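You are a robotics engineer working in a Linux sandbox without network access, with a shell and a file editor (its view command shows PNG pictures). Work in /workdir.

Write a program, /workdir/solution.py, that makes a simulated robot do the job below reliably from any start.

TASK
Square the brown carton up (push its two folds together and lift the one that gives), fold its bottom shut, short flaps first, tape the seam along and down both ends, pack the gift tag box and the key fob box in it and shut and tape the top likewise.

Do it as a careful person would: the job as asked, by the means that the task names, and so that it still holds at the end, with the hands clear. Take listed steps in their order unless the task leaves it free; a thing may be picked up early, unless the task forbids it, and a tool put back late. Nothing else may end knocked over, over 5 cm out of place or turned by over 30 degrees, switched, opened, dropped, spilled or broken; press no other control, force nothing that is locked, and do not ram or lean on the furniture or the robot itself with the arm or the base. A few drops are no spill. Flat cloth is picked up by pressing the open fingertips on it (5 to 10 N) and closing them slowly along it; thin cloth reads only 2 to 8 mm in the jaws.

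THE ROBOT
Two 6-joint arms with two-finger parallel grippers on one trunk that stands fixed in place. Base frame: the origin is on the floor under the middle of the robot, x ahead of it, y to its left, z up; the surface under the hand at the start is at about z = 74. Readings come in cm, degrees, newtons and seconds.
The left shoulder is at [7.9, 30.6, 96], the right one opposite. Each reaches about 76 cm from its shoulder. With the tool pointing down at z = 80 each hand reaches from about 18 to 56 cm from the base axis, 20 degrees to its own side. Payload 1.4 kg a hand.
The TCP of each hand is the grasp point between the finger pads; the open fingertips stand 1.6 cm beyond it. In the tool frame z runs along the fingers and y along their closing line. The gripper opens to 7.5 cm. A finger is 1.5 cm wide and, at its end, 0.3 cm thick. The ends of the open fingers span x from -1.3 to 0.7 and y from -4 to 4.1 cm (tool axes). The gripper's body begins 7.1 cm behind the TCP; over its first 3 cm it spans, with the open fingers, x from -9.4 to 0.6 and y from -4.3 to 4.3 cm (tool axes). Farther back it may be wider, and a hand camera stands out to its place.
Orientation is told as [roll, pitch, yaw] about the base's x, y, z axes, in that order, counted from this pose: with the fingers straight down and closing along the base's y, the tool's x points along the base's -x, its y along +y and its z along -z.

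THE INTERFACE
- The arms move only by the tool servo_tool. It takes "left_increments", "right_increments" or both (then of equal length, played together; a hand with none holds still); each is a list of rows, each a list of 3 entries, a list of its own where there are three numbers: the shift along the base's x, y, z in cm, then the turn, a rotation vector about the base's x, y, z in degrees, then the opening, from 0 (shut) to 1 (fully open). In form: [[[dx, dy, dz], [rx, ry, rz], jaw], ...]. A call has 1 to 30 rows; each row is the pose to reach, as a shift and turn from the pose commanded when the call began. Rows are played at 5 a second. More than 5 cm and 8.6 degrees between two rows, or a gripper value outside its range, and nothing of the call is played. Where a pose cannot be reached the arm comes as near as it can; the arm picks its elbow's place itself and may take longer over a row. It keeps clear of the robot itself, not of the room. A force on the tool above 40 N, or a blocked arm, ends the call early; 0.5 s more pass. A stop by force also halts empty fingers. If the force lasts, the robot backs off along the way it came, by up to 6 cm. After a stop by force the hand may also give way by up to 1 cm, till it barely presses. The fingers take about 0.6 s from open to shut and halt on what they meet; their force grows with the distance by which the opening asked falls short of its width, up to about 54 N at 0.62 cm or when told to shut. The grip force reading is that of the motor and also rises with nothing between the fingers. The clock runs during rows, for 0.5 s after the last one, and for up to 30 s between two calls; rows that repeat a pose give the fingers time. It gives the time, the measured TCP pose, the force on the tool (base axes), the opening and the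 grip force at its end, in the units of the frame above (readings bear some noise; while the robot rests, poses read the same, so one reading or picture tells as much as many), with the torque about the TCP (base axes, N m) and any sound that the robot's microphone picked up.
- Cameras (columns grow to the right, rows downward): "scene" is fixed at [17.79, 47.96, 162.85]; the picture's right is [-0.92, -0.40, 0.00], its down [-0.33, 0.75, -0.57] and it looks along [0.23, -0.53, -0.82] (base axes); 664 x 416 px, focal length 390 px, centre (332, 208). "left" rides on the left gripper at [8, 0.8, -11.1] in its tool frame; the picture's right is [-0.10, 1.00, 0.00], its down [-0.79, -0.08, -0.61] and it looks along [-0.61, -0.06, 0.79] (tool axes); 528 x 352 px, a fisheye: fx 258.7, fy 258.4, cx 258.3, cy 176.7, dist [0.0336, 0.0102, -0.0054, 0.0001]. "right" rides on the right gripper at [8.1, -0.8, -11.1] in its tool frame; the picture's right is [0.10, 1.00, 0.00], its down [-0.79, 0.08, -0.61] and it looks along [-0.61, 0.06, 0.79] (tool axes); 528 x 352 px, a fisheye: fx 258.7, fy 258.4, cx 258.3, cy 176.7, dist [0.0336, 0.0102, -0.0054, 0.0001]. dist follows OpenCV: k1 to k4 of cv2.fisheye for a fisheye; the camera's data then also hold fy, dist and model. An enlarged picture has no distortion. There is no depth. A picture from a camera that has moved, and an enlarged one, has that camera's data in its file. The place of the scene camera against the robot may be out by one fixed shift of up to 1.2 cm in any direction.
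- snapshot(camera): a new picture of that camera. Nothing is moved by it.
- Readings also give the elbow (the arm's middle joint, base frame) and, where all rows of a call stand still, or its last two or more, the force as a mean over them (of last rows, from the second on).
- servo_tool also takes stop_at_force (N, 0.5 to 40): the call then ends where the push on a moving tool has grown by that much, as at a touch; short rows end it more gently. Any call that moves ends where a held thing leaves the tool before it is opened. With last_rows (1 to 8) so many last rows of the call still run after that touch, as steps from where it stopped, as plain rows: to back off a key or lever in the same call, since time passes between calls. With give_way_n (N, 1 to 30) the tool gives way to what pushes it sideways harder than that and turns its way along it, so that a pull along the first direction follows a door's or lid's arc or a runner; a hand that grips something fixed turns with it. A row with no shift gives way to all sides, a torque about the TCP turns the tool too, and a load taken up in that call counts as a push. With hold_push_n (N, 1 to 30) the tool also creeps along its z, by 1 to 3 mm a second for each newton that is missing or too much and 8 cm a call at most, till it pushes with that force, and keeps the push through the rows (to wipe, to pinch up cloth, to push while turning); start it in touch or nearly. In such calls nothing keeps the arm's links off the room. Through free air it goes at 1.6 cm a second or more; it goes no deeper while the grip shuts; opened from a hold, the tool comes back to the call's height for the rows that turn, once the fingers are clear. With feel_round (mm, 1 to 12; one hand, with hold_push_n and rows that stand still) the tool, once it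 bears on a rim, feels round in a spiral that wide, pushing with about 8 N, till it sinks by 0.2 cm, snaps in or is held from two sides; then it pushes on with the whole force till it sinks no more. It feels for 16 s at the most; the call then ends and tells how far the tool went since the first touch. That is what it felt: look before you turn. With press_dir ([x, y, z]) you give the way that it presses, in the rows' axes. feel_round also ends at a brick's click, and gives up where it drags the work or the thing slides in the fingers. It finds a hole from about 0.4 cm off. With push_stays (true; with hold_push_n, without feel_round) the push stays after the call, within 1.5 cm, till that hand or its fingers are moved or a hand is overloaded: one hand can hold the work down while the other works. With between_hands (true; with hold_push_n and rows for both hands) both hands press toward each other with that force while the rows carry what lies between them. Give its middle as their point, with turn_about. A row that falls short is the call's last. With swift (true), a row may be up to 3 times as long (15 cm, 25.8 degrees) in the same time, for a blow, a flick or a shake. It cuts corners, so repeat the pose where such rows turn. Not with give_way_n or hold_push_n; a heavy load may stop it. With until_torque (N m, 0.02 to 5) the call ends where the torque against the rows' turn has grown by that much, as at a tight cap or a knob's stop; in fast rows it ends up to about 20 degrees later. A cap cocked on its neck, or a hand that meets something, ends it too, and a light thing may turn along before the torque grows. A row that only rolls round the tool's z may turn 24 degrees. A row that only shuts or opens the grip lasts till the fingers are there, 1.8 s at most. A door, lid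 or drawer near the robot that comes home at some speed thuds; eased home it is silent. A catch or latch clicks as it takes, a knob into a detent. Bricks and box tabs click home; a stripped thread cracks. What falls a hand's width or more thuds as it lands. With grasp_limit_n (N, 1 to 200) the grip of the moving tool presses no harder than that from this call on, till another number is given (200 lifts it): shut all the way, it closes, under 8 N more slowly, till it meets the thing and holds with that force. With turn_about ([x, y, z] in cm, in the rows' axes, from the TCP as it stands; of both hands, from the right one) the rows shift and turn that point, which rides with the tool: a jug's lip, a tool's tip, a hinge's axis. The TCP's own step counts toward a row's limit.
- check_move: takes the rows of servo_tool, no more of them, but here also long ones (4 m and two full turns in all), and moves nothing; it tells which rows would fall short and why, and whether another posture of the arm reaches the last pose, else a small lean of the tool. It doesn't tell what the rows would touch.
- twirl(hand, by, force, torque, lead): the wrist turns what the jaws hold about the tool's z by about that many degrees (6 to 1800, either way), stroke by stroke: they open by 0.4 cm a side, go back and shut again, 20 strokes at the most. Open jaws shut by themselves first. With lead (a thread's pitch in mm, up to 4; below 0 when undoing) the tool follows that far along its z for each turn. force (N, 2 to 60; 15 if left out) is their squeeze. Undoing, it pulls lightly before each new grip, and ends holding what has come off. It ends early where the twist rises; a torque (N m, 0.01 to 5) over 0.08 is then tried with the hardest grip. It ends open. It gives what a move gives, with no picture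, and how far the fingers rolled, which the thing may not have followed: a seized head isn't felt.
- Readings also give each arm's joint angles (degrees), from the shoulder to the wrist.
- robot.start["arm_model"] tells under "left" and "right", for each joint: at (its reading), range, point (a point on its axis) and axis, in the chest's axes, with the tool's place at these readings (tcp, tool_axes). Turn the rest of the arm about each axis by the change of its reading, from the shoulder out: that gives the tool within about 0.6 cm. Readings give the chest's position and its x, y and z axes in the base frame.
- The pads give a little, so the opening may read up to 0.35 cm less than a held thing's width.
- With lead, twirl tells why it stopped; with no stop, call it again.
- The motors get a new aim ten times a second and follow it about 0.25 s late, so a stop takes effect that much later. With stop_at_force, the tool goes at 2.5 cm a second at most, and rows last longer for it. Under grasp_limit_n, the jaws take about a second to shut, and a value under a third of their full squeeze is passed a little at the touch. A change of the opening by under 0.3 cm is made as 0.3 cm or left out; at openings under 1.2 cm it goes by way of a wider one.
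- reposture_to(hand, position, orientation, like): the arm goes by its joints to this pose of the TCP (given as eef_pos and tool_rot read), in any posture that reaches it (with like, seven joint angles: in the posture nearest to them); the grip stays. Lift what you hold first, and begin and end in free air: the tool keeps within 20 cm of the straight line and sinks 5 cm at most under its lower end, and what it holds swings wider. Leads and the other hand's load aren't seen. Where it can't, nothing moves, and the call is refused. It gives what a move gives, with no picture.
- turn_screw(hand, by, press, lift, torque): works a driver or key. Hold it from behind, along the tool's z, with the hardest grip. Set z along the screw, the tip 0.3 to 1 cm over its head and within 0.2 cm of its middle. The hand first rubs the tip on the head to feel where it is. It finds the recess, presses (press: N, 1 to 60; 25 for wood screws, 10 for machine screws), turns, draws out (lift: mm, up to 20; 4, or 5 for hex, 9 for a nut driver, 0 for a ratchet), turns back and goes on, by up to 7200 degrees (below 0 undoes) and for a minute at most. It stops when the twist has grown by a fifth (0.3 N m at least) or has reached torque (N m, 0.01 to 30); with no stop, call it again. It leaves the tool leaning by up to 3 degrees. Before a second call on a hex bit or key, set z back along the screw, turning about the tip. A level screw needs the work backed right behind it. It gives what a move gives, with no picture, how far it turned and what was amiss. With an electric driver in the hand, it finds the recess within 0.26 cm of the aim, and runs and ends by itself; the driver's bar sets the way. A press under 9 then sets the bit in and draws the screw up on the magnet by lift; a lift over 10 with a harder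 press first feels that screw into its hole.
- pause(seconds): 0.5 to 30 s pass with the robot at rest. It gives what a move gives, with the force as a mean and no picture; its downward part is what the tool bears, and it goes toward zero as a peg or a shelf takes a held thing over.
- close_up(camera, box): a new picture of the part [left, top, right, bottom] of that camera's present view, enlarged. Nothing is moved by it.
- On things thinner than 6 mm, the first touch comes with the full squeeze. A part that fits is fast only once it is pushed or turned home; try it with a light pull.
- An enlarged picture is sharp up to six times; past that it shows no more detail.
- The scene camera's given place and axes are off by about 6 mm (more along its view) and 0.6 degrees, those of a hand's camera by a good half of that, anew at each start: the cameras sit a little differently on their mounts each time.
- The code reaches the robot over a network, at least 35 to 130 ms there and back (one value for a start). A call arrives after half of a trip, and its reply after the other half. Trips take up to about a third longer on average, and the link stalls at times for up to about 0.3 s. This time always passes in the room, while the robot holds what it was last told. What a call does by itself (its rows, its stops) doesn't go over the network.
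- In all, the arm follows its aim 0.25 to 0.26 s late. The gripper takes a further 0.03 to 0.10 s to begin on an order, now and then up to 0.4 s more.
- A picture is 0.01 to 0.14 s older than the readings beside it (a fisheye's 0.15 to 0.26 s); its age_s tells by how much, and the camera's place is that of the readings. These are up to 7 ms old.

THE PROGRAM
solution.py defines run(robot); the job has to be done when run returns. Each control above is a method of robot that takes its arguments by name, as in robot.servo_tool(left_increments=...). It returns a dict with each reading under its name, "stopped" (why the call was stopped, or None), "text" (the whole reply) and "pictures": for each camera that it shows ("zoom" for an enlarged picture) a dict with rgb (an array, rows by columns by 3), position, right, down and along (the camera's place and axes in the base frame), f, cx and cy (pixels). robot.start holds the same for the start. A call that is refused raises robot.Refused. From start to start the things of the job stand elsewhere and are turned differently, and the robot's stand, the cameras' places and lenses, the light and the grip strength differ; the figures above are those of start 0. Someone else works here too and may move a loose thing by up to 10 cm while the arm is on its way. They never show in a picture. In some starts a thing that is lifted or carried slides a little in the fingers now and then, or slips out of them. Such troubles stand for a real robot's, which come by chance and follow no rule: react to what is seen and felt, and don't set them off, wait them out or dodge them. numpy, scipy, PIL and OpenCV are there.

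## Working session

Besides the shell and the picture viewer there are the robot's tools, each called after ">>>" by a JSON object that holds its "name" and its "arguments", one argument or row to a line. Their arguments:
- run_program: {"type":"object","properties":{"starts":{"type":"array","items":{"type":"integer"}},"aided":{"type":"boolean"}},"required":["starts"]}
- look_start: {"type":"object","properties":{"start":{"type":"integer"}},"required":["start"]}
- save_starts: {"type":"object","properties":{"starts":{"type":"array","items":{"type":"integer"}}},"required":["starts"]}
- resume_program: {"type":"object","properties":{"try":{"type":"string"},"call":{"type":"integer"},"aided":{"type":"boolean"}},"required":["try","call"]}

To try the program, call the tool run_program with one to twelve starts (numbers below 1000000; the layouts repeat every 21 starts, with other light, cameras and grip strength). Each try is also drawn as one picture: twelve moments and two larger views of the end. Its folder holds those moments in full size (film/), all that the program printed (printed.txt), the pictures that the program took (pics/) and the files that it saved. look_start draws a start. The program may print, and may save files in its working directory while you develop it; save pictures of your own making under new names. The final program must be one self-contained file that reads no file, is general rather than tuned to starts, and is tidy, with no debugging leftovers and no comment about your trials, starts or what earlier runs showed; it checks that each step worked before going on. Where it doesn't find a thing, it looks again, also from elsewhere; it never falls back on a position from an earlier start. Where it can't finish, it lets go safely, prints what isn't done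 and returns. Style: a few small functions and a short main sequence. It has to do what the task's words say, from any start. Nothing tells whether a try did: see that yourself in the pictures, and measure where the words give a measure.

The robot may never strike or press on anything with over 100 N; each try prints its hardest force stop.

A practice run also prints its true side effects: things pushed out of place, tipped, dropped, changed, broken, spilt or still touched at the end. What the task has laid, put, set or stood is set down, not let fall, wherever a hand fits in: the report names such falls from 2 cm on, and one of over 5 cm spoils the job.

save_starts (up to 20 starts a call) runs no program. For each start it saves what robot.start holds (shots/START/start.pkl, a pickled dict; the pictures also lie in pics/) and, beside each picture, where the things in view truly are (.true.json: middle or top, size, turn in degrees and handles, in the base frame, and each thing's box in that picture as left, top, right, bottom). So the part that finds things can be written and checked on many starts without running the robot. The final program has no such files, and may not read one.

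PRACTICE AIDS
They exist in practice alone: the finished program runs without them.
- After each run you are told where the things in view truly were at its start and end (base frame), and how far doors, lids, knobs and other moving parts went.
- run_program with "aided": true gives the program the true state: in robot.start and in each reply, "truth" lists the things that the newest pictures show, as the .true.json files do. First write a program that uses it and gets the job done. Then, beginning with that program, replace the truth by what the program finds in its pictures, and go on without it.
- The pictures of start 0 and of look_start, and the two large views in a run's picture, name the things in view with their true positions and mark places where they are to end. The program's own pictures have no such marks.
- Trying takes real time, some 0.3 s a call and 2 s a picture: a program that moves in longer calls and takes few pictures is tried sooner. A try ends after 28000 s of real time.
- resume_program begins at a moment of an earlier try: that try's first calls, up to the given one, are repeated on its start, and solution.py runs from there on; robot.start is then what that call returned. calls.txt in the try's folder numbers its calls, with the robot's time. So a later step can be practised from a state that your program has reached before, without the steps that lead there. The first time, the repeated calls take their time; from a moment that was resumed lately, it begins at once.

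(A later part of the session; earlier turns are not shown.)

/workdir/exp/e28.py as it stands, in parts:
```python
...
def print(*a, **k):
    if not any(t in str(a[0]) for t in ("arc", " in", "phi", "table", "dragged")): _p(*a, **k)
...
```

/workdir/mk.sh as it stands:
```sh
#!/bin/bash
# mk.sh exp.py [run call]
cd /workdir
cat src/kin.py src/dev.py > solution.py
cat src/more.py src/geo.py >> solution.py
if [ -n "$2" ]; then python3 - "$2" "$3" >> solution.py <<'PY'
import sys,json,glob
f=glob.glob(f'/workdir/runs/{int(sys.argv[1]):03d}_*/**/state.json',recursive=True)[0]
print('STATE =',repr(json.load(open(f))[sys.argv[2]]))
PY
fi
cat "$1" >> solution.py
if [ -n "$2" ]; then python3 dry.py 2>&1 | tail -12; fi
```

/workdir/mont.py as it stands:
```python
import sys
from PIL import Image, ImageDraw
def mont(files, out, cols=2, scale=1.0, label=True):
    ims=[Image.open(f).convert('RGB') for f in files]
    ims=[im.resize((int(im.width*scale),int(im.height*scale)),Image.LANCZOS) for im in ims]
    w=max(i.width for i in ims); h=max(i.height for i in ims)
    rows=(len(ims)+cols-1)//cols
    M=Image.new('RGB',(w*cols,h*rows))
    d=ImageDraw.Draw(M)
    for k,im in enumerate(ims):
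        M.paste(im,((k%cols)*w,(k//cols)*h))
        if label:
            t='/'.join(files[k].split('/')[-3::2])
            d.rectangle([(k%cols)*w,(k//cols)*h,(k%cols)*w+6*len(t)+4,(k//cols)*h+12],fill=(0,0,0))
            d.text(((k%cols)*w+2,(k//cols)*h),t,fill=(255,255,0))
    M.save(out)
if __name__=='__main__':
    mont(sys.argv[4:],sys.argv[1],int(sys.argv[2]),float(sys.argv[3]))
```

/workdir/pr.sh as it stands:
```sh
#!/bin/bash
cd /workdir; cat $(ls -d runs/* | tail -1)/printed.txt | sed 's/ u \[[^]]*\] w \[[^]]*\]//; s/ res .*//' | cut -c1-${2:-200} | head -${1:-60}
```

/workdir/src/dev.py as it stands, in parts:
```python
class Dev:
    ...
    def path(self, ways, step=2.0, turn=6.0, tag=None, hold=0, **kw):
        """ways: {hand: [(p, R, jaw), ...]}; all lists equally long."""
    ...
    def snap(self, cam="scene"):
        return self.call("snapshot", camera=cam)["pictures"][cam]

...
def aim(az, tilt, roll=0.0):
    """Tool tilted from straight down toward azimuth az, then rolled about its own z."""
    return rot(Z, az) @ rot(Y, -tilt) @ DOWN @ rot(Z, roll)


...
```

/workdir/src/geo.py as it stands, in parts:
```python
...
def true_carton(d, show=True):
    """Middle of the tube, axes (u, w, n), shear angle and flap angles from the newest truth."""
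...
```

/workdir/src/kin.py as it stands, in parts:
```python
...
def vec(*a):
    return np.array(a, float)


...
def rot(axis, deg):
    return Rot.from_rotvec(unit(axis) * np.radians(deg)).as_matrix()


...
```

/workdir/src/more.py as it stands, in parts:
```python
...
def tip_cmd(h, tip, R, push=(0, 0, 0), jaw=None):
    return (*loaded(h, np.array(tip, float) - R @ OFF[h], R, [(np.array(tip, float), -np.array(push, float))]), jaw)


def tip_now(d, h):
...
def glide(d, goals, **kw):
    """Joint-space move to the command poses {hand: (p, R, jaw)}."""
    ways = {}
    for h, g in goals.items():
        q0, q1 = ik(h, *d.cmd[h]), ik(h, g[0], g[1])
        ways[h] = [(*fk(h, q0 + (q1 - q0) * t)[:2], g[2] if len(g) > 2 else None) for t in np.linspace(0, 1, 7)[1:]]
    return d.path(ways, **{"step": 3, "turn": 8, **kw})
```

```bash
cd /workdir && cat exp/e36.py exp/e37.py exp/e39.py exp/e40.py dry.py last.sh; ./pr.sh 63
```

```text
SID = 13
def run(robot):
    d = Dev(robot)
    d.mem["sc"] = d.mem["sc"]
    c, A, th, fl = true_carton(d)
    S = {"left": 1, "right": -1}
    def at(f, r, tilt, jaw=0):
        a = np.radians(f)
        return {h: [tip_cmd(h, c + Y*s*(11 - r*np.sin(a) + .35*np.cos(a)) + Z*(4.7 + r*np.cos(a) + .35*np.sin(a)), aim(-90*s, tilt), jaw=jaw)] for h, s in S.items()}
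    d.path({h: [(d.cmd[h][0] + Y*s*3, None, 0)] for h, s in S.items()})
    glide(d, {h: w[0] for h, w in at(-40, 7, 55).items()})
    for f, tilt in ((0,55),(20,55),(40,50),(60,45),(80,40),(90,35),(70,35),(50,35),(30,35),(10,35),(50,35),(90,35),(105,35),(120,32),(135,30),(110,32),(90,35),(70,35),(50,35),(30,40)):
        d.path(at(f, 5.5, tilt), step=1); tips(d, f"f {f}"); true_carton(d)
        if f == 135: d.snap()
    d.snap()
SID = 13
def run(robot):
    d = Dev(robot)
    c, A, th, fl = true_carton(d)
    S = {"left": 1, "right": -1}
    def at(f, r, tilt, jaw=0):
        a = np.radians(f)
        return {h: [tip_cmd(h, c + Y*s*(11 - r*np.sin(a) + .35*np.cos(a)) + Z*(4.7 + r*np.cos(a) + .35*np.sin(a)), aim(-90*s, tilt), jaw=jaw)] for h, s in S.items()}
    def cyc(fs, wait=0):
        for f, r, tilt in fs: d.path(at(f, r, tilt), step=1)
        tips(d, f"deep"); true_carton(d)
        if wait: d.call("pause", seconds=wait); tips(d, "waited")
        for f, r, tilt in fs[-2::-1] + [(40, 5.5, 35)]: d.path(at(f, r, tilt), step=1)
        true_carton(d)
    A1 = [(90,5.5,35),(135,5.5,30)]
    cyc(A1); cyc(A1); cyc(A1, 30)
    A2 = [(90,5.5,30),(135,5.5,22),(155,6,18)]
    cyc(A2); cyc(A2)
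    A3 = [(90,5.5,30),(135,5.5,20),(170,6.5,14)]
    cyc(A3)
    d.call("pause", seconds=30); d.snap(); true_carton(d)
SID = 13
def run(robot):
    d = Dev(robot)
    c, A, th, fl = true_carton(d)
    S = {"left": 1, "right": -1}
    d.path({h: [(d.cmd[h][0] + Y*s*8 + Z*4, None, .45)] for h, s in S.items()})
    glide(d, {"right": (vec(42,-30,95), aim(45,45), .45)})
    yaw0 = np.degrees(np.arctan2(A[1,2], A[0,2]))
    def hand(c, yaw, back=0):
        R = aim(yaw - 90, 50)
        return c + rot(Z, yaw) @ vec(7.7, 7.8, 10.3) - R[:,2]*back, R
    tgo(d, "left", *hand(c, yaw0, 7)); tgo(d, "left", *hand(c, yaw0), step=1)
    d.go("left", jaw=0, hold=4, tag="pinch"); true_carton(d)
    tgo(d, "left", *hand(c + Z*1.2, yaw0), step=1, tag="lift"); true_carton(d)
    c2 = vec(43, 0, c[2])
    tpath(d, {"left": [hand(c + (c2-c)*t + Z*1.2, yaw0 + (90-yaw0)*t) for t in np.linspace(0,1,7)[1:]]}, step=1.2, turn=5, tag="turned"); true_carton(d)
    tgo(d, "left", *hand(c2, 90), step=1); d.go("left", jaw=.45, hold=4); tgo(d, "left", *hand(c2, 90, 6)); c = true_carton(d)[0]
    d.snap()
    def at(f, r, tilt, jaw=.6):
        a = np.radians(f)
        return {h: [tip_cmd(h, c + Y*s*(7.5 - r*np.sin(a) + .35*np.cos(a)) + Z*(5.05 + r*np.cos(a) + .35*np.sin(a)), aim(-90*s, tilt), jaw=jaw)] for h, s in S.items()}
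    d.rel("left", Y*8)
    glide(d, {h: w[0] for h, w in at(-45, 7, 65).items()})
    for f in (0, 10, 20, 30, 45, 60, 80, 100):
        d.path(at(f, 5.5 if f < 50 else 4.8, 68), step=1); tips(d, f"f {f}"); true_carton(d)
    d.snap()
SID = 13
def run(robot):
    d = Dev(robot)
    c, A, th, fl = true_carton(d)
    S = {"left": 1, "right": -1}
    d.path({h: [(d.cmd[h][0] + Y*s*6 + Z*5, None, .45)] for h, s in S.items()})
    g = d.truth["blue tape gun"]; h0, y0 = vec(*g["handles"][0]), g["yaw"]; d.mem["gun0"] = (h0, y0)
    take_gun(d, h0, y0, 30, 0)
    h1, y1 = vec(47, -40, 0), -105
    d.path({"right": [gun_cmd(d, *gun_lying(h0 + (h1-h0)*t, y0 + (y1-y0)*t, 1.0)) for t in np.linspace(0,1,7)]}, step=1.5, turn=5)
    lay_gun(d, h1, y1)
    yaw_carton(d, c, np.degrees(np.arctan2(A[1,2], A[0,2])), vec(43,-2,c[2]), 60)
    d.snap(); d.tell("gun"); c, A, th, fl = true_carton(d)
    n = A[:,2]*[1,1,0]
    def at(f, r, tilt):
        a = np.radians(f)
        return {h: [tip_cmd(h, c + n*s*(7.5 - r*np.sin(a) + .35*np.cos(a)) + Z*(5.05 + r*np.cos(a) + .35*np.sin(a)), aim({"left": -88, "right": 65}[h], tilt), jaw=0)] for h, s in S.items()}
    d.rel("left", Y*8)
    glide(d, {h: w[0] for h, w in at(-45, 7, 65).items()})
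    for f in (0, 20, 45, 70, 90, 105, 115):
        d.path(at(f, 5.5 if f < 50 else 4.6, 66), step=1); tips(d, f"f {f}"); true_carton(d)
    d.snap(); d.call("pause", seconds=5)
    for f in (70, 40, 0):
        d.path(at(f, 5.5, 66), step=1); tips(d, f"f {f}"); true_carton(d)
    d.snap()
"""Kinematic dry run of solution.py (resume states only): reports rows outside the joint limits."""
import runpy, numpy as np, os, io, contextlib, sys
os.chdir('/workdir/tmp')
G = runpy.run_path('/workdir/solution.py'); S = G['STATE']
class Mock:
    def __init__(s):
        s.cmd = {h: (np.array(v[0]), np.array(v[1])) for h, v in S['cmd'].items()}; s.n = S['n']; s.start = s.read(); s.rows = 0
    def read(s):
        r = {'stopped': None, 'text': '', 'truth': list(S['truth'].values()), 'pictures': {k: {'rgb': np.zeros((416,664,3))} for k in ('scene','left','right','zoom')}}
        for h, (p, R) in s.cmd.items():
            r.update({h+'_eef_pos': p, h+'_tool_rot': G['to_rpy'](R), h+'_force': [0]*3, h+'_ft_torque': [0]*3, h+'_finger_gap': 1, h+'_grip_force': 0})
        return r
    def servo_tool(s, **k):
        s.n += 1
        for h in s.cmd:
            if h+'_increments' in k:
                p0, R0 = s.cmd[h]; worst = (99,)
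                for dp, w, j in k[h+'_increments']:
                    s.cmd[h] = (p0 + dp, G['from_rotvec'](w) @ R0)
                    m = G['margin'](h, *s.cmd[h])
                    if m < worst[0]: worst = (m, s.cmd[h][0], G['ik'](h, *s.cmd[h]))
                if worst[0] < 3: print('  call', s.n, h, 'margin', *worst, file=sys.stderr)
        return s.read()
    def __getattr__(s, name):
        def f(**k):
            s.n += 1
            return s.read()
        return f
with contextlib.redirect_stdout(io.StringIO()):
    m = Mock(); G['run'](m)
print('dry ok, calls to', m.n)
#!/bin/bash
# last.sh N cols scale : montage of last N pics of the newest run
cd /workdir; r=$(ls -d runs/* | tail -1); python3 mont.py tmp/m.png ${2:-3} ${3:-1} $(ls $r/pics/*.png | tail -$1)
   [106] carton [43.9 -0.3 86.6] th 87.4 {'RBF': 93.1, 'LBF': 93.2}
[110] gun r p [ 53.05 -46.    76.82] rpy [ -1.8 -30.8 -20.6] err [-0.01 -0.11  0.26] [-0.2 -0.2 -0.3] F [-0.7, -0.2, 0.6] T [0.0, 0.03, -0.03] gap 2.2 51.2 
      blue tape gun {'centre': [46.4, -49.5, 76.9], 'yaw': -105.0, 'tilt': 0, 'foot_top_z': [74.0, 79.8], 'handles': [[47.1, -40.0, 76.9]]}
   [122] carton [43.  -1.9 86.6] th 87.4 {'RBF': 92.3, 'LBF': 83.7}
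[125] f 0 l [47.1  4.8 97.1] F [-0.  0.  0.] r [38.8 -8.8 97.1] F [-1. -2.  1.]  
   [125] carton [43.  -2.  86.7] th 87.4 {'RBF': 92.3, 'LBF': 83.7}
[126] f 20 l [47.6  4.3 96.7] F [2. 3. 1.] r [39.3 -7.6 96. ] F [-2. -3.  0.]  
   [126] carton [43.3 -1.5 86.6] th 87.9 {'FBF': 6.3, 'RBF': 86.1, 'BBF': 7.0, 'LBF': 83.9}
[127] f 45 l [48.6  3.6 96.5] F [3. 6. 2.] r [39.4 -6.4 93.9] F [-5. -7.  2.]  
   [127] carton [44.4 -0.8 86.6] th 88.2 {'FBF': 8.3, 'RBF': 86.1, 'BBF': 17.1, 'LBF': 83.8}
[128] f 70 l [49.2  2.9 96.2] F [4. 7. 5.] r [39.4 -5.9 91.5] F [-6. -8.  2.]  
   [128] carton [45.3 -0.7 86.6] th 88.5 {'RBF': 86.4, 'BBF': 25.1, 'LBF': 83.7}
[129] f 90 l [49.9  2.6 95.7] F [4. 7. 6.] r [39.9 -4.9 91.4] F [-7. -8.  5.]  
   [129] carton [46.2 -0.2 86.6] th 88.8 {'RBF': 86.9, 'BBF': 35.7, 'LBF': 83.8}
[130] f 105 l [49.6  2.2 94.7] F [4. 7. 6.] r [40.3 -4.6 90.7] F [-6. -6.  4.]  
   [130] carton [46.7  0.1 86.6] th 88.8 {'RBF': 88.1, 'BBF': 53.7, 'BTF': 4.5, 'LBF': 86.4}
[131] f 115 l [49.1  1.8 94.4] F [3. 6. 7.] r [39.9 -5.  89. ] F [-4. -4.  2.]  
   [131] carton [46.3 -0.2 86.6] th 88.7 {'RBF': 88.4, 'BBF': 58.5, 'LBF': 86.9}
[134] f 70 l [45.   0.1 94.6] F [ 1. -1.  1.] r [41.5 -4.4 93.3] F [-1. -1.  1.]  
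   [134] carton [47.3  1.  86.6] th 87.4 {'RBF': 88.9, 'BBF': 60.6, 'BTF': 2.3, 'LBF': 87.1}
[135] f 40 l [45.2  1.6 96.4] F [ 0. -1.  0.] r [40.8 -5.6 95.9] F [ 1.  1. -1.]  
   [135] carton [47.3  1.  86.6] th 87.4 {'RBF': 88.4, 'BBF': 36.9, 'BTF': 2.1, 'LBF': 87.1}
[136] f 0 l [46.9  4.7 97.4] F [-0. -0.  1.] r [39.  -8.6 97.2] F [ 0.  1. -0.]  
   [136] carton [48.   1.7 87.2] th 87.4 {'RBF': 88.3, 'BBF': 33.0, 'BTF': 2.1, 'LBF': 87.1}
```

View /workdir/start0/pics/000_scene.png

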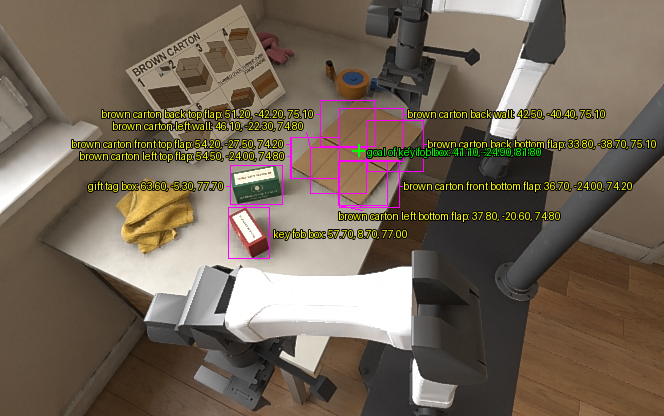

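```bash
cd /workdir && ./pr.sh 59 | cut -c1-170; ls runs | head -70 | tr '\n' ' '; ls runs/00[1-9]*/pics | head -80; ls tmp pics
```

```text
   [106] carton [43.9 -0.3 86.6] th 87.4 {'RBF': 93.1, 'LBF': 93.2}
[110] gun r p [ 53.05 -46.    76.82] rpy [ -1.8 -30.8 -20.6] err [-0.01 -0.11  0.26] [-0.2 -0.2 -0.3] F [-0.7, -0.2, 0.6] T [0.0, 0.03, -0.03] gap 2.2 51.2 
      blue tape gun {'centre': [46.4, -49.5, 76.9], 'yaw': -105.0, 'tilt': 0, 'foot_top_z': [74.0, 79.8], 'handles': [[47.1, -40.0, 76.9]]}
   [122] carton [43.  -1.9 86.6] th 87.4 {'RBF': 92.3, 'LBF': 83.7}
[125] f 0 l [47.1  4.8 97.1] F [-0.  0.  0.] r [38.8 -8.8 97.1] F [-1. -2.  1.]  
   [125] carton [43.  -2.  86.7] th 87.4 {'RBF': 92.3, 'LBF': 83.7}
[126] f 20 l [47.6  4.3 96.7] F [2. 3. 1.] r [39.3 -7.6 96. ] F [-2. -3.  0.]  
   [126] carton [43.3 -1.5 86.6] th 87.9 {'FBF': 6.3, 'RBF': 86.1, 'BBF': 7.0, 'LBF': 83.9}
[127] f 45 l [48.6  3.6 96.5] F [3. 6. 2.] r [39.4 -6.4 93.9] F [-5. -7.  2.]  
   [127] carton [44.4 -0.8 86.6] th 88.2 {'FBF': 8.3, 'RBF': 86.1, 'BBF': 17.1, 'LBF': 83.8}
[128] f 70 l [49.2  2.9 96.2] F [4. 7. 5.] r [39.4 -5.9 91.5] F [-6. -8.  2.]  
   [128] carton [45.3 -0.7 86.6] th 88.5 {'RBF': 86.4, 'BBF': 25.1, 'LBF': 83.7}
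[129] f 90 l [49.9  2.6 95.7] F [4. 7. 6.] r [39.9 -4.9 91.4] F [-7. -8.  5.]  
   [129] carton [46.2 -0.2 86.6] th 88.8 {'RBF': 86.9, 'BBF': 35.7, 'LBF': 83.8}
[130] f 105 l [49.6  2.2 94.7] F [4. 7. 6.] r [40.3 -4.6 90.7] F [-6. -6.  4.]  
   [130] carton [46.7  0.1 86.6] th 88.8 {'RBF': 88.1, 'BBF': 53.7, 'BTF': 4.5, 'LBF': 86.4}
[131] f 115 l [49.1  1.8 94.4] F [3. 6. 7.] r [39.9 -5.  89. ] F [-4. -4.  2.]  
   [131] carton [46.3 -0.2 86.6] th 88.7 {'RBF': 88.4, 'BBF': 58.5, 'LBF': 86.9}
[134] f 70 l [45.   0.1 94.6] F [ 1. -1.  1.] r [41.5 -4.4 93.3] F [-1. -1.  1.]  
   [134] carton [47.3  1.  86.6] th 87.4 {'RBF': 88.9, 'BBF': 60.6, 'BTF': 2.3, 'LBF': 87.1}
[135] f 40 l [45.2  1.6 96.4] F [ 0. -1.  0.] r [40.8 -5.6 95.9] F [ 1.  1. -1.]  
   [135] carton [47.3  1.  86.6] th 87.4 {'RBF': 88.4, 'BBF': 36.9, 'BTF': 2.1, 'LBF': 87.1}
[136] f 0 l [46.9  4.7 97.4] F [-0. -0.  1.] r [39.  -8.6 97.2] F [ 0.  1. -0.]  
   [136] carton [48.   1.7 87.2] th 87.4 {'RBF': 88.3, 'BBF': 33.0, 'BTF': 2.1, 'LBF': 87.1}
002_start1 003_start1 004_start1 005_start6 006_start16 007_start16 008_start13 008_start6 009_start6 010_start6 011_start6 012_start6 013_start6 014_start6 015_start6 016_start6 017_start6 018_start6 019_start6 020_start6 021_start6 022_start6 023_start6 024_start6 025_start6 026_start6 027_start6 028_start6 029_start6 030_start6 031_start6 032_start6 033_start6 034_start6 035_start6 036_start6 037_start13 038_start13 039_start13 040_start13 041_start13 042_start13 043_start13 044_start13 045_start13 046_start13 047_start34 047_start55 047_start76 048_start13 049_start13 050_start13 051_start13 052_start13 053_start13 054_start13 055_start13 056_start13 057_start13 058_start13 059_start13 060_start13 061_start13 062_start13 063_start13 runs/002_start1/pics:
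000_left.json
000_left.png
000_right.json
000_right.png
000_scene.json
000_scene.png

runs/003_start1/pics:
000_left.json
000_left.png
000_right.json
000_right.png
000_scene.json
000_scene.png
001_zoom.json
001_zoom.png
002_zoom.json
002_zoom.png
003_zoom.json
003_zoom.png
004_zoom.json
004_zoom.png
005_zoom.json
005_zoom.png
006_zoom.json
006_zoom.png
007_zoom.json
007_zoom.png

runs/004_start1/pics:
000_left.json
000_left.png
000_right.json
000_right.png
000_scene.json
000_scene.png
002_right.json
002_right.png
003_zoom.json
003_zoom.png
006_right.json
006_right.png
007_zoom.json
007_zoom.png
008_zoom.json
008_zoom.png
009_zoom.json
009_zoom.png
011_right.json
011_right.png
012_zoom.json
012_zoom.png
013_zoom.json
013_zoom.png
016_right.json
016_right.png
017_zoom.json
017_zoom.png
018_zoom.json
018_zoom.png

runs/005_start6/pics:
000_left.json
000_left.png
000_right.json
000_right.png
000_scene.json
000_scene.png
001_zoom.json
001_zoom.png
002_zoom.json
002_zoom.png
003_zoom.json
003_zoom.png

runs/006_start16/pics:
000_left.json
000_left.png
000_right.json
pics:

tmp:
cal.pkl
cal2.pkl
hv.py
lib.py
m.png
m2.png
s00.png
s01.png
s02.png
s03.png
s04.png
s05.png
s06.png
s07.png
s08.png
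s09.png
s10.png
s11.png
s12.png
s13.png
s14.png
s15.png
s16.png
s17.png
s18.png
s19.png
s2.py
s3.py
s4.py
search.py
state.json
t1.py
t2.py
```

```bash
cd /workdir && cat pr.sh; cut -c1-200 runs/059_start13/printed.txt; python3 mont.py tmp/m.png 3 1 runs/003_start1/pics/00[1-7]_zoom.png; python3 mont.py tmp/m2.png 3 1 runs/004_start1/pics/*zoom.png
```

```text
#!/bin/bash
cd /workdir; cat $(ls -d runs/* | tail -1)/printed.txt | sed 's/ u \[[^]]*\] w \[[^]]*\]//; s/ res .*//' | cut -c1-${2:-200} | head -${1:-60}
   [73] carton [43.8 -0.2 86.6] u [ 0.03 -1.    0.  ] w [ 0. -0. -1.] th 87.2 {'RBF': 60.1, 'LBF': 58.3} res 0.07 12
[75] deep l [44.4  5.4 89.2] F [ 0. -1.  3.] r [44.5 -5.9 89.4] F [-0.  1.  4.]  
   [75] carton [43.8 -0.2 86.6] u [ 0.02 -1.   -0.  ] w [-0.  0. -1.] th 87.4 {'RBF': 118.8, 'LBF': 115.5} res 0.07 12
   [77] carton [43.8 -0.2 86.6] u [ 0.03 -1.    0.  ] w [-0. -0. -1.] th 87.2 {'RBF': 63.9, 'LBF': 61.8} res 0.07 12
[79] deep l [44.4  5.4 89.2] F [-0. -1.  3.] r [44.5 -6.  89.1] F [-0.  1.  4.]  
   [79] carton [43.9 -0.2 86.6] u [ 0.02 -1.   -0.  ] w [-0.  0. -1.] th 87.5 {'RBF': 121.3, 'LBF': 115.8} res 0.08 12
   [81] carton [43.8 -0.2 86.6] u [ 0.03 -1.    0.  ] w [-0. -0. -1.] th 87.1 {'RBF': 66.6, 'LBF': 63.9} res 0.06 12
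[83] deep l [44.4  5.5 89.4] F [-0. -0.  4.] r [44.5 -6.1 89.1] F [-0.  1.  4.]  
   [83] carton [43.9 -0.2 86.6] u [ 0.02 -1.   -0.  ] w [-0.  0. -1.] th 87.4 {'RBF': 121.5, 'LBF': 114.2} res 0.07 12
[84] waited l [44.4  5.5 89.3] F [-0. -0.  4.] r [44.4 -6.  89. ] F [-0.  1.  3.]  
   [86] carton [43.8 -0.2 86.6] u [ 0.02 -1.   -0.  ] w [-0.  0. -1.] th 87.3 {'RBF': 73.7, 'LBF': 68.7} res 0.07 12
[89] deep l [44.4  6.3 87.2] F [-0. -2.  3.] r [44.4 -6.9 87.1] F [-0.  2.  3.]  
   [89] carton [43.9 -0.2 86.6] u [ 0.02 -1.   -0.  ] w [-0.  0. -1.] th 87.4 {'RBF': 141.2, 'LBF': 136.7} res 0.08 12
   [92] carton [43.9 -0.2 86.6] u [ 0.02 -1.   -0.  ] w [ 0.  0. -1.] th 87.4 {'RBF': 78.1, 'LBF': 74.3} res 0.07 12
[95] deep l [44.4  6.3 86.9] F [-0. -2.  2.] r [44.4 -6.9 87.2] F [-0.  2.  3.]  
   [95] carton [43.9 -0.2 86.6] u [ 0.02 -1.   -0.  ] w [-0.  0. -1.] th 87.4 {'RBF': 141.4, 'LBF': 139.0} res 0.07 12
   [98] carton [43.9 -0.2 86.6] u [ 0.02 -1.   -0.  ] w [ 0.  0. -1.] th 87.4 {'RBF': 88.8, 'LBF': 77.3} res 0.07 12
[101] deep l [44.2  7.6 85.9] F [-0. -2.  2.] r [44.3 -8.1 85.8] F [-0.  2.  2.]  
   [101] carton [43.9 -0.3 86.6] u [ 0.02 -1.    0.  ] w [-0. -0. -1.] th 87.4 {'RBF': 156.7, 'LBF': 154.4} res 0.07 12
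   [104] carton [43.9 -0.3 86.6] u [ 0.02 -1.    0.  ] w [ 0. -0. -1.] th 87.4 {'RBF': 93.1, 'LBF': 93.2} res 0.07 12
   [106] carton [43.9 -0.3 86.6] u [ 0.02 -1.    0.  ] w [ 0. -0. -1.] th 87.4 {'RBF': 93.1, 'LBF': 93.2} res 0.07 12
```

View /workdir/tmp/m.png

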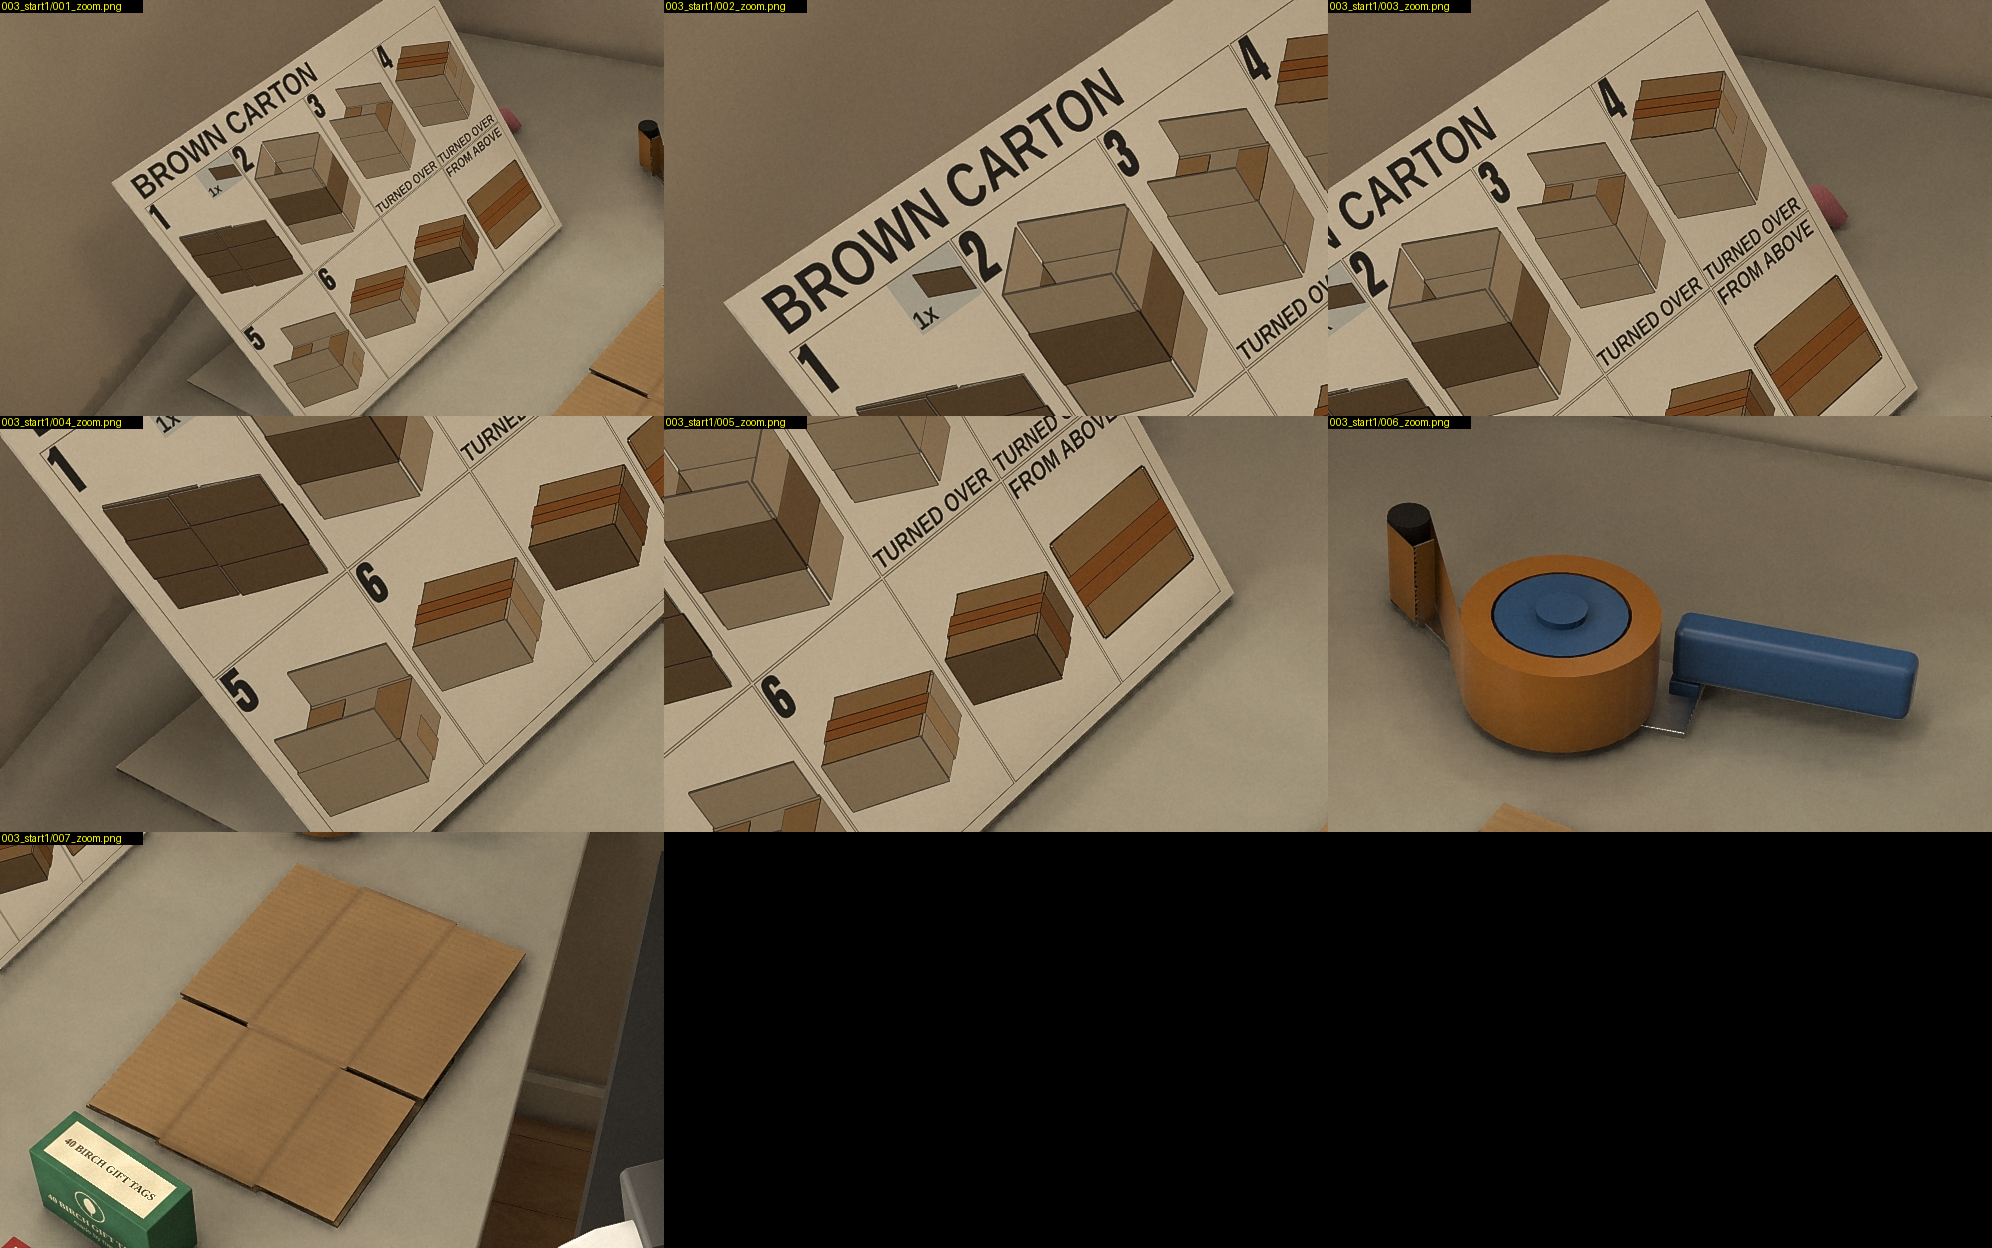

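View /workdir/tmp/m2.png

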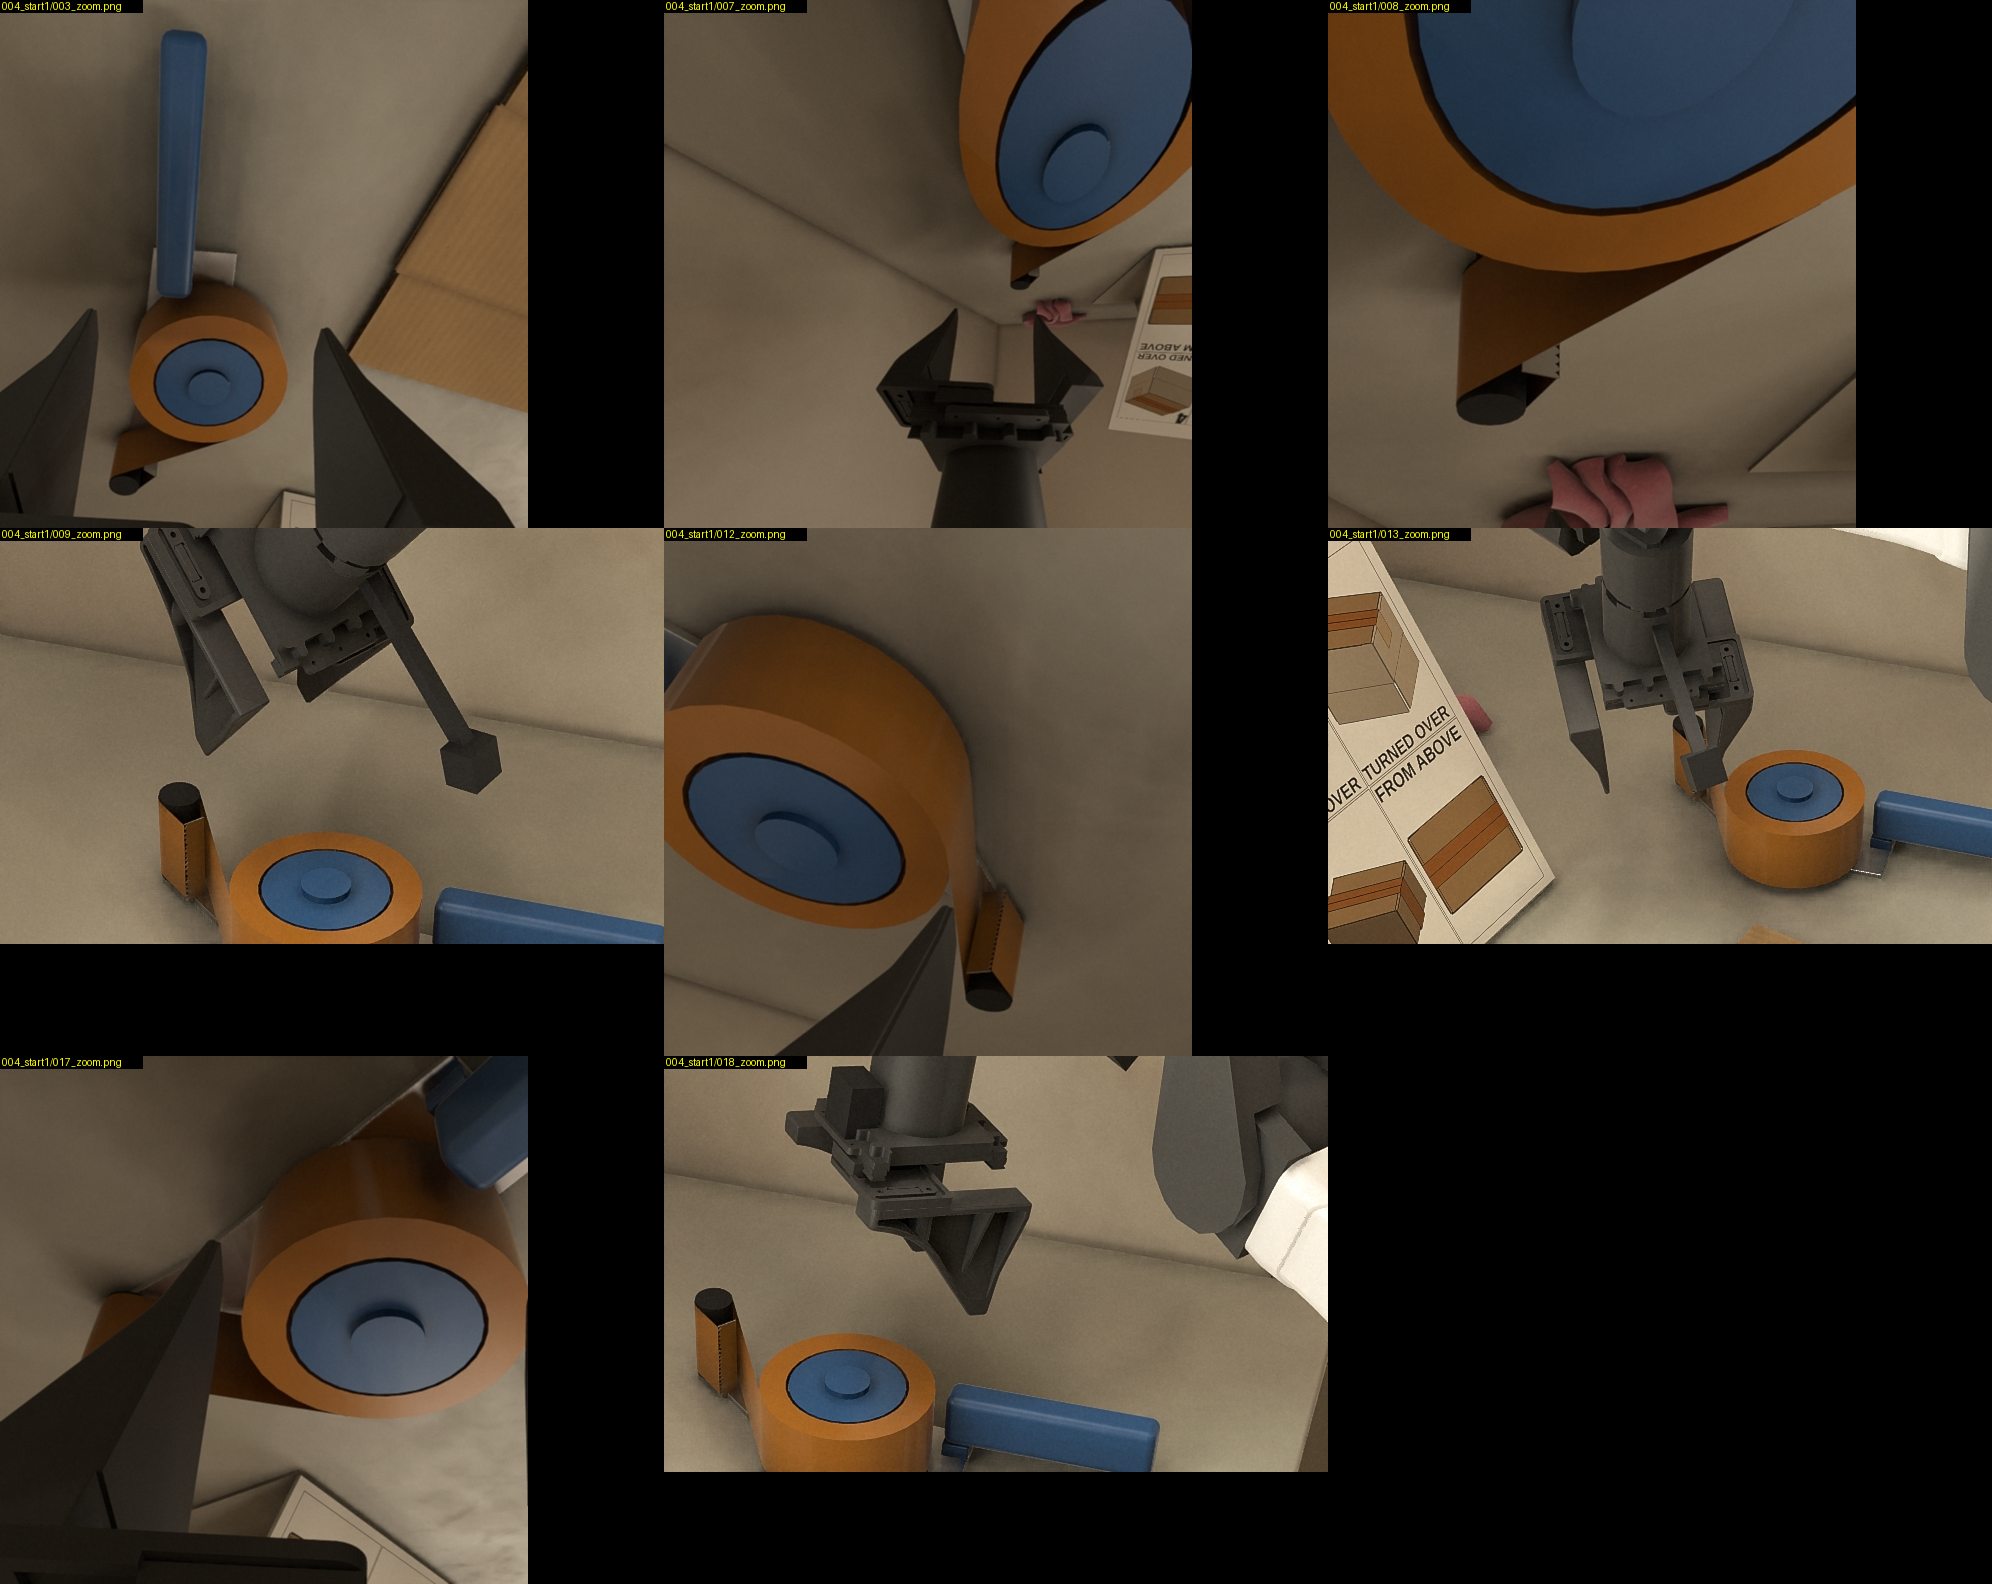

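```bash
cd /workdir && cat >> src/geo.py <<'EOF'


class Frame:
    """Carton frame: U along the seam (pull direction), V = Z x U, origin on the seam at the long flaps' hinge height."""
    def __init__(s, c, az):
        s.az, s.o = az, np.array(c) + Z * 5.05
        s.U = rot(Z, az) @ X; s.V = np.cross(Z, s.U)
    def __call__(s, u, v, z):
        return s.o + s.U * u + s.V * v + Z * z
    def of(s, p):
        e = np.array(p) - s.o
        return vec(e @ s.U, e @ s.V, e[2])


def true_frame(d, near=150):
    c, A, th, fl = true_carton(d)
    az = np.degrees(np.arctan2(A[1, 0], A[0, 0]))
    return Frame(c, near + (az - near + 90) % 180 - 90)


def rel_tips(d, C, tag, hands=("left", "right")):
    print(f"[{d.n}] {tag}", *[f"{h[0]} {C.of(tip_now(d, h)[0]).round(1)} F {C.of(C.o + tip_now(d, h)[2]).round(0)}" for h in hands], d.r["stopped"] or "", "".join(l for l in d.r["text"].split("\n") if "sound" in l or "hear" in l))
EOF
cat > exp/e41.py <<'EOF'
SID = 13
def run(robot):
    d = Dev(robot)
    C = true_frame(d)
    RL = aim(C.az + 180, 52)
    def left(u, v, z, gap, push=(0,0,0)):
        return tip_cmd("left", C(u, v, z), RL, push, gap / 7.5)
    def right(f, r, tilt, u=4, extra=0):
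        a = np.radians(f)
        F = max(0, 0.72 * min(f, 57)) / r + extra
        return tip_cmd("right", C(u, 7.5 - r*np.sin(a) + .35*np.cos(a), r*np.cos(a) + .35*np.sin(a)), aim(C.az - 90, tilt), -F*(C.V*np.cos(a) + Z*np.sin(a)), 0)
    glide(d, {"left": left(11, -6, 8, 4.2), "right": right(-35, 7, 70)})
    d.path({"left": [left(7, -6, 3, 4.2), left(7, -6, -.4, 4.2, -Z*2)]}, step=1); rel_tips(d, C, "held"); true_carton(d)
    for f, tilt in ((0, 74), (15, 72), (30, 68), (45, 62), (60, 56), (75, 50), (90, 45)):
        d.path({"right": [right(f, 6, tilt)]}, step=.7); rel_tips(d, C, f"f {f}"); true_carton(d)
    d.path({"right": [right(90, 6, 45, extra=8)]}, step=.7); rel_tips(d, C, "pin"); true_carton(d)
    d.snap()
    C = true_frame(d)
    def left2(f, r, gap, extra=0, u=7):
        a = np.radians(f)
        F = max(0, 0.72 * min(f, 57)) / r
        return left(u, -7.5 + r*np.sin(a) - .35*np.cos(a) + gap/2, r*np.cos(a) + .35*np.sin(a), gap, F*(C.V*np.cos(a) - Z*np.sin(a)) - Z*extra)
    d.path({"left": [left2(-5, 6, 4.2)], "right": [right(90, 6, 45, u=-4, extra=4)]}, step=.7); rel_tips(d, C, "up"); true_carton(d)
    d.path({"right": [right(90, 6, 45, u=-4, extra=8)]}, step=.7)
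    for f in (15, 30, 45, 60, 75, 90):
        d.path({"left": [left2(f, 5.6, 4.2)]}, step=.7); rel_tips(d, C, f"f {f}"); true_carton(d)
    d.path({"left": [left2(90, 5.4, 4.2, 12)]}, step=.7); rel_tips(d, C, "both"); true_carton(d)
    d.path({"right": [right(90, 6, 45, u=-4, extra=-6.8), right(40, 9, 45, u=-4, extra=-3.2)]}, step=1); rel_tips(d, C, "free"); true_carton(d)
    d.snap()
EOF
./mk.sh exp/e41.py 63 122
```

```text
dry ok, calls to 144
```

>>> {"name": "resume_program", "arguments": {
  "try": "runs/063_start13",
  "call": 122,
  "aided": true
}}

```text
start 13: the program ran to its end; ended at 315 s after 22 calls; force stops 0; side effects: carton left is still touched; carton back bottom is still touched; picture: runs/064_start13/film.png
truly, at the start (base frame, cm): brown carton middle [45.3, -11.9, 74.2], turned -90.0 degrees; gift tag box middle [62.5, 8.4, 77.7], turned -69.0 degrees; brown carton inside top [40.9, -11.9, 81.8], turned -90.0 degrees; key fob box middle [48.1, 21.5, 77.0], turned -135.0 degrees; brown carton back bottom flap middle [36.4, -26.9, 75.1], turned to 0.0 degrees (shut 90.0, open 0.0); brown carton back wall middle [45.3, -26.9, 75.1], turned to 178.0 degrees (shut 90.0, open 0.0); brown carton back top flap middle [54.2, -27.0, 75.1], turned to 0.0 degrees (shut 90.0, open 0.0); blue tape gun middle [59.5, -46.9, 76.9], turned -22.0 degrees
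truly, at the end (base frame, cm): brown carton middle [50.7, -1.3, 86.6], turned 9.0 degrees; gift tag box middle [64.8, 18.5, 77.7], turned -91.0 degrees; brown carton inside top [49.5, 6.3, 91.1], turned 9.0 degrees; key fob box middle [62.5, 29.4, 77.0], turned -91.0 degrees; brown carton left bottom flap middle [42.4, 5.1, 91.3], turned to 90.1 degrees (shut 90.0, open 0.0); brown carton front bottom flap middle [50.6, -1.0, 95.5], turned to 5.5 degrees (shut 90.0, open 0.0); brown carton left wall middle [38.6, 4.6, 86.6], turned to 88.7 degrees (shut 90.0, open 0.0); brown carton back bottom flap middle [49.2, 10.1, 91.7], turned to 90.3 degrees (shut 90.0, open 0.0); brown carton back wall middle [48.6, 13.9, 86.6], turned to 91.3 degrees (shut 90.0, open 0.0); brown carton left top flap middle [38.5, 4.6, 78.1], turned to -1.2 degrees (shut 90.0, open 0.0); brown carton right bottom flap middle [56.9, 7.5, 91.3], turned to 90.0 degrees (shut 90.0, open 0.0); brown carton back top flap middle [48.7, 13.6, 77.8], turned to 4.8 degrees (shut 90.0, open 0.0); brown carton front top flap middle [50.7, -1.6, 77.8], turned to -4.8 degrees (shut 90.0, open 0.0); brown carton right wall middle [60.7, 8.0, 86.6], turned to 88.7 degrees (shut 90.0, open 0.0); leaflet middle [86.3, -10.6, 87.3], turned -100.0 degrees
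truly, parts that move: brown carton back bottom flap turns from 90 (shut) to 0 (open) degrees: 0 at the start, -1.4 to 90.3 on the way, 90.3 at the end; brown carton back wall turns from 90 (shut) to 0 (open) degrees: 178 at the start, 90.2 to 178 on the way, 91.3 at the end; brown carton back top flap turns from 90 (shut) to 0 (open) degrees: 0 at the start, -0.2 to 5.7 on the way, 4.8 at the end; brown carton right bottom flap turns from 90 (shut) to 0 (open) degrees: 93.1 at the start, 85.7 to 93.1 on the way, 90 at the end; brown carton left bottom flap turns from 90 (shut) to 0 (open) degrees: 93.2 at the start, 83.7 to 109.3 on the way, 90.1 at the end; brown carton right wall turns from 90 (shut) to 0 (open) degrees: 87.4 at the start, 87.4 to 89.9 on the way, 88.7 at the end; brown carton left wall turns from 90 (shut) to 0 (open) degrees: 87.4 at the start, 87.4 to 89.9 on the way, 88.7 at the end; brown carton front bottom flap turns from 90 (shut) to 0 (open) degrees: -1.4 at the start, -1.4 to 11 on the way, 5.5 at the end
[132] carton [45.4  1.3 86.6] u [ 0.91 -0.42  0.  ] w [ 0.  0. -1.] th 87.5 {'FBF': 6.3, 'FTF': -8.0, 'RBF': 86.0, 'BBF': 2.4, 'BTF': 5.7, 'LBF': 105.9} res 0.06 12
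   [133] carton [45.4  1.3 86.6] u [ 0.91 -0.42  0.  ] w [ 0.  0. -1.] th 87.5 {'FBF': 6.3, 'FTF': -8.0, 'RBF': 86.0, 'BBF': 2.4, 'BTF': 5.7, 'LBF': 105.9} res 0.06 12
[134] up l [ 8.  -7.3  4.5] F [ 1. -2. -2.] r [-2.2  6.1 -5.3] F [-0.  1.  3.]  
   [134] carton [50.4  6.2 86.8] u [1.   0.05 0.  ] w [-0.    0.03 -1.  ] th 88.2 {'FBF': 9.6, 'FTF': -8.1, 'RBF': 85.7, 'BBF': 2.7, 'LBF': 83.7} res 0.09 12
[136] f 15 l [ 7.8 -6.1  4.7] F [ 2. -5.  1.] r [-1.3  8.  -7.3] F [-0.  1.  2.]  
   [136] carton [50.2  6.  86.9] u [1.   0.07 0.  ] w [-0.    0.04 -1.  ] th 88.6 {'FBF': 9.2, 'FTF': -6.4, 'RBF': 85.7, 'BBF': 9.3, 'LBF': 83.7} res 0.05 12
[137] f 30 l [ 7.9 -4.8  4. ] F [ 2. -6.  2.] r [-1.5  8.4 -7.3] F [-0.  2.  3.]  
   [137] carton [49.9  5.5 86.6] u [0.99 0.13 0.  ] w [ 0. -0. -1.] th 88.4 {'FBF': 10.9, 'FTF': -3.0, 'RBF': 85.7, 'BBF': 14.5, 'LBF': 83.7} res 0.09 12
[138] f 45 l [ 7.8 -3.7  3.6] F [ 3. -8.  6.] r [-1.5  8.4 -7.3] F [-0.  2.  4.]  
   [138] carton [49.7  5.5 86.6] u [0.99 0.13 0.  ] w [ 0.  0. -1.] th 89.9 {'FBF': 11.0, 'FTF': -2.8, 'RBF': 85.7, 'BBF': 26.2, 'LBF': 83.7} res 0.09 12
[139] f 60 l [ 7.6 -3.2  3.2] F [ 5. -8. 11.] r [-1.5  8.5 -7.3] F [-1.  2.  4.]  
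   [139] carton [49.7  5.5 86.6] u [0.99 0.14 0.  ] w [ 0. -0. -1.] th 89.4 {'FBF': 11.0, 'FTF': -2.6, 'RBF': 85.9, 'BBF': 34.0, 'LBF': 84.4} res 0.08 12
[140] f 75 l [ 7.  -2.3  2.1] F [ 3. -6. 10.] r [-1.5  8.5 -7.3] F [-1.  2.  4.]  
   [140] carton [49.7  5.5 86.6] u [0.99 0.14 0.  ] w [ 0. -0. -1.] th 89.4 {'FBF': 11.0, 'FTF': -2.6, 'RBF': 88.0, 'BBF': 60.0, 'LBF': 87.4} res 0.09 12
[141] f 90 l [ 6.9 -2.3  1.8] F [ 9. -5. 16.] r [-1.5  8.5 -7.3] F [-1.  2.  3.]  
   [141] carton [49.7  5.5 86.6] u [ 0.99  0.14 -0.  ] w [-0. -0. -1.] th 89.0 {'FBF': 10.8, 'FTF': -2.6, 'RBF': 88.4, 'BBF': 64.0, 'LBF': 87.6} res 0.08 12
[142] both l [ 7.6 -2.4  0.2] F [ 5. -4. 25.] r [-1.4  8.4 -7.3] F [-1.  2.  3.]  
   [142] carton [49.6  5.8 86.6] u [0.99 0.14 0.  ] w [ 0.  0. -1.] th 88.7 {'FBF': 7.7, 'FTF': -4.9, 'RBF': 88.9, 'BBF': 71.5, 'BTF': 2.3, 'LBF': 88.1} res 0.07 12
[143] free l [ 8.  -2.  -0.8] F [ 2. -3. 21.] r [-4.1  2.2  6.6] F [-0. -1. -1.]  
   [143] carton [49.6  6.3 86.6] u [ 0.99  0.15 -0.  ] w [-0.  0. -1.] th 88.7 {'FBF': 5.5, 'FTF': -4.8, 'RBF': 90.0, 'BBF': 90.3, 'BTF': 4.8, 'LBF': 90.1} res 0.06 12
```

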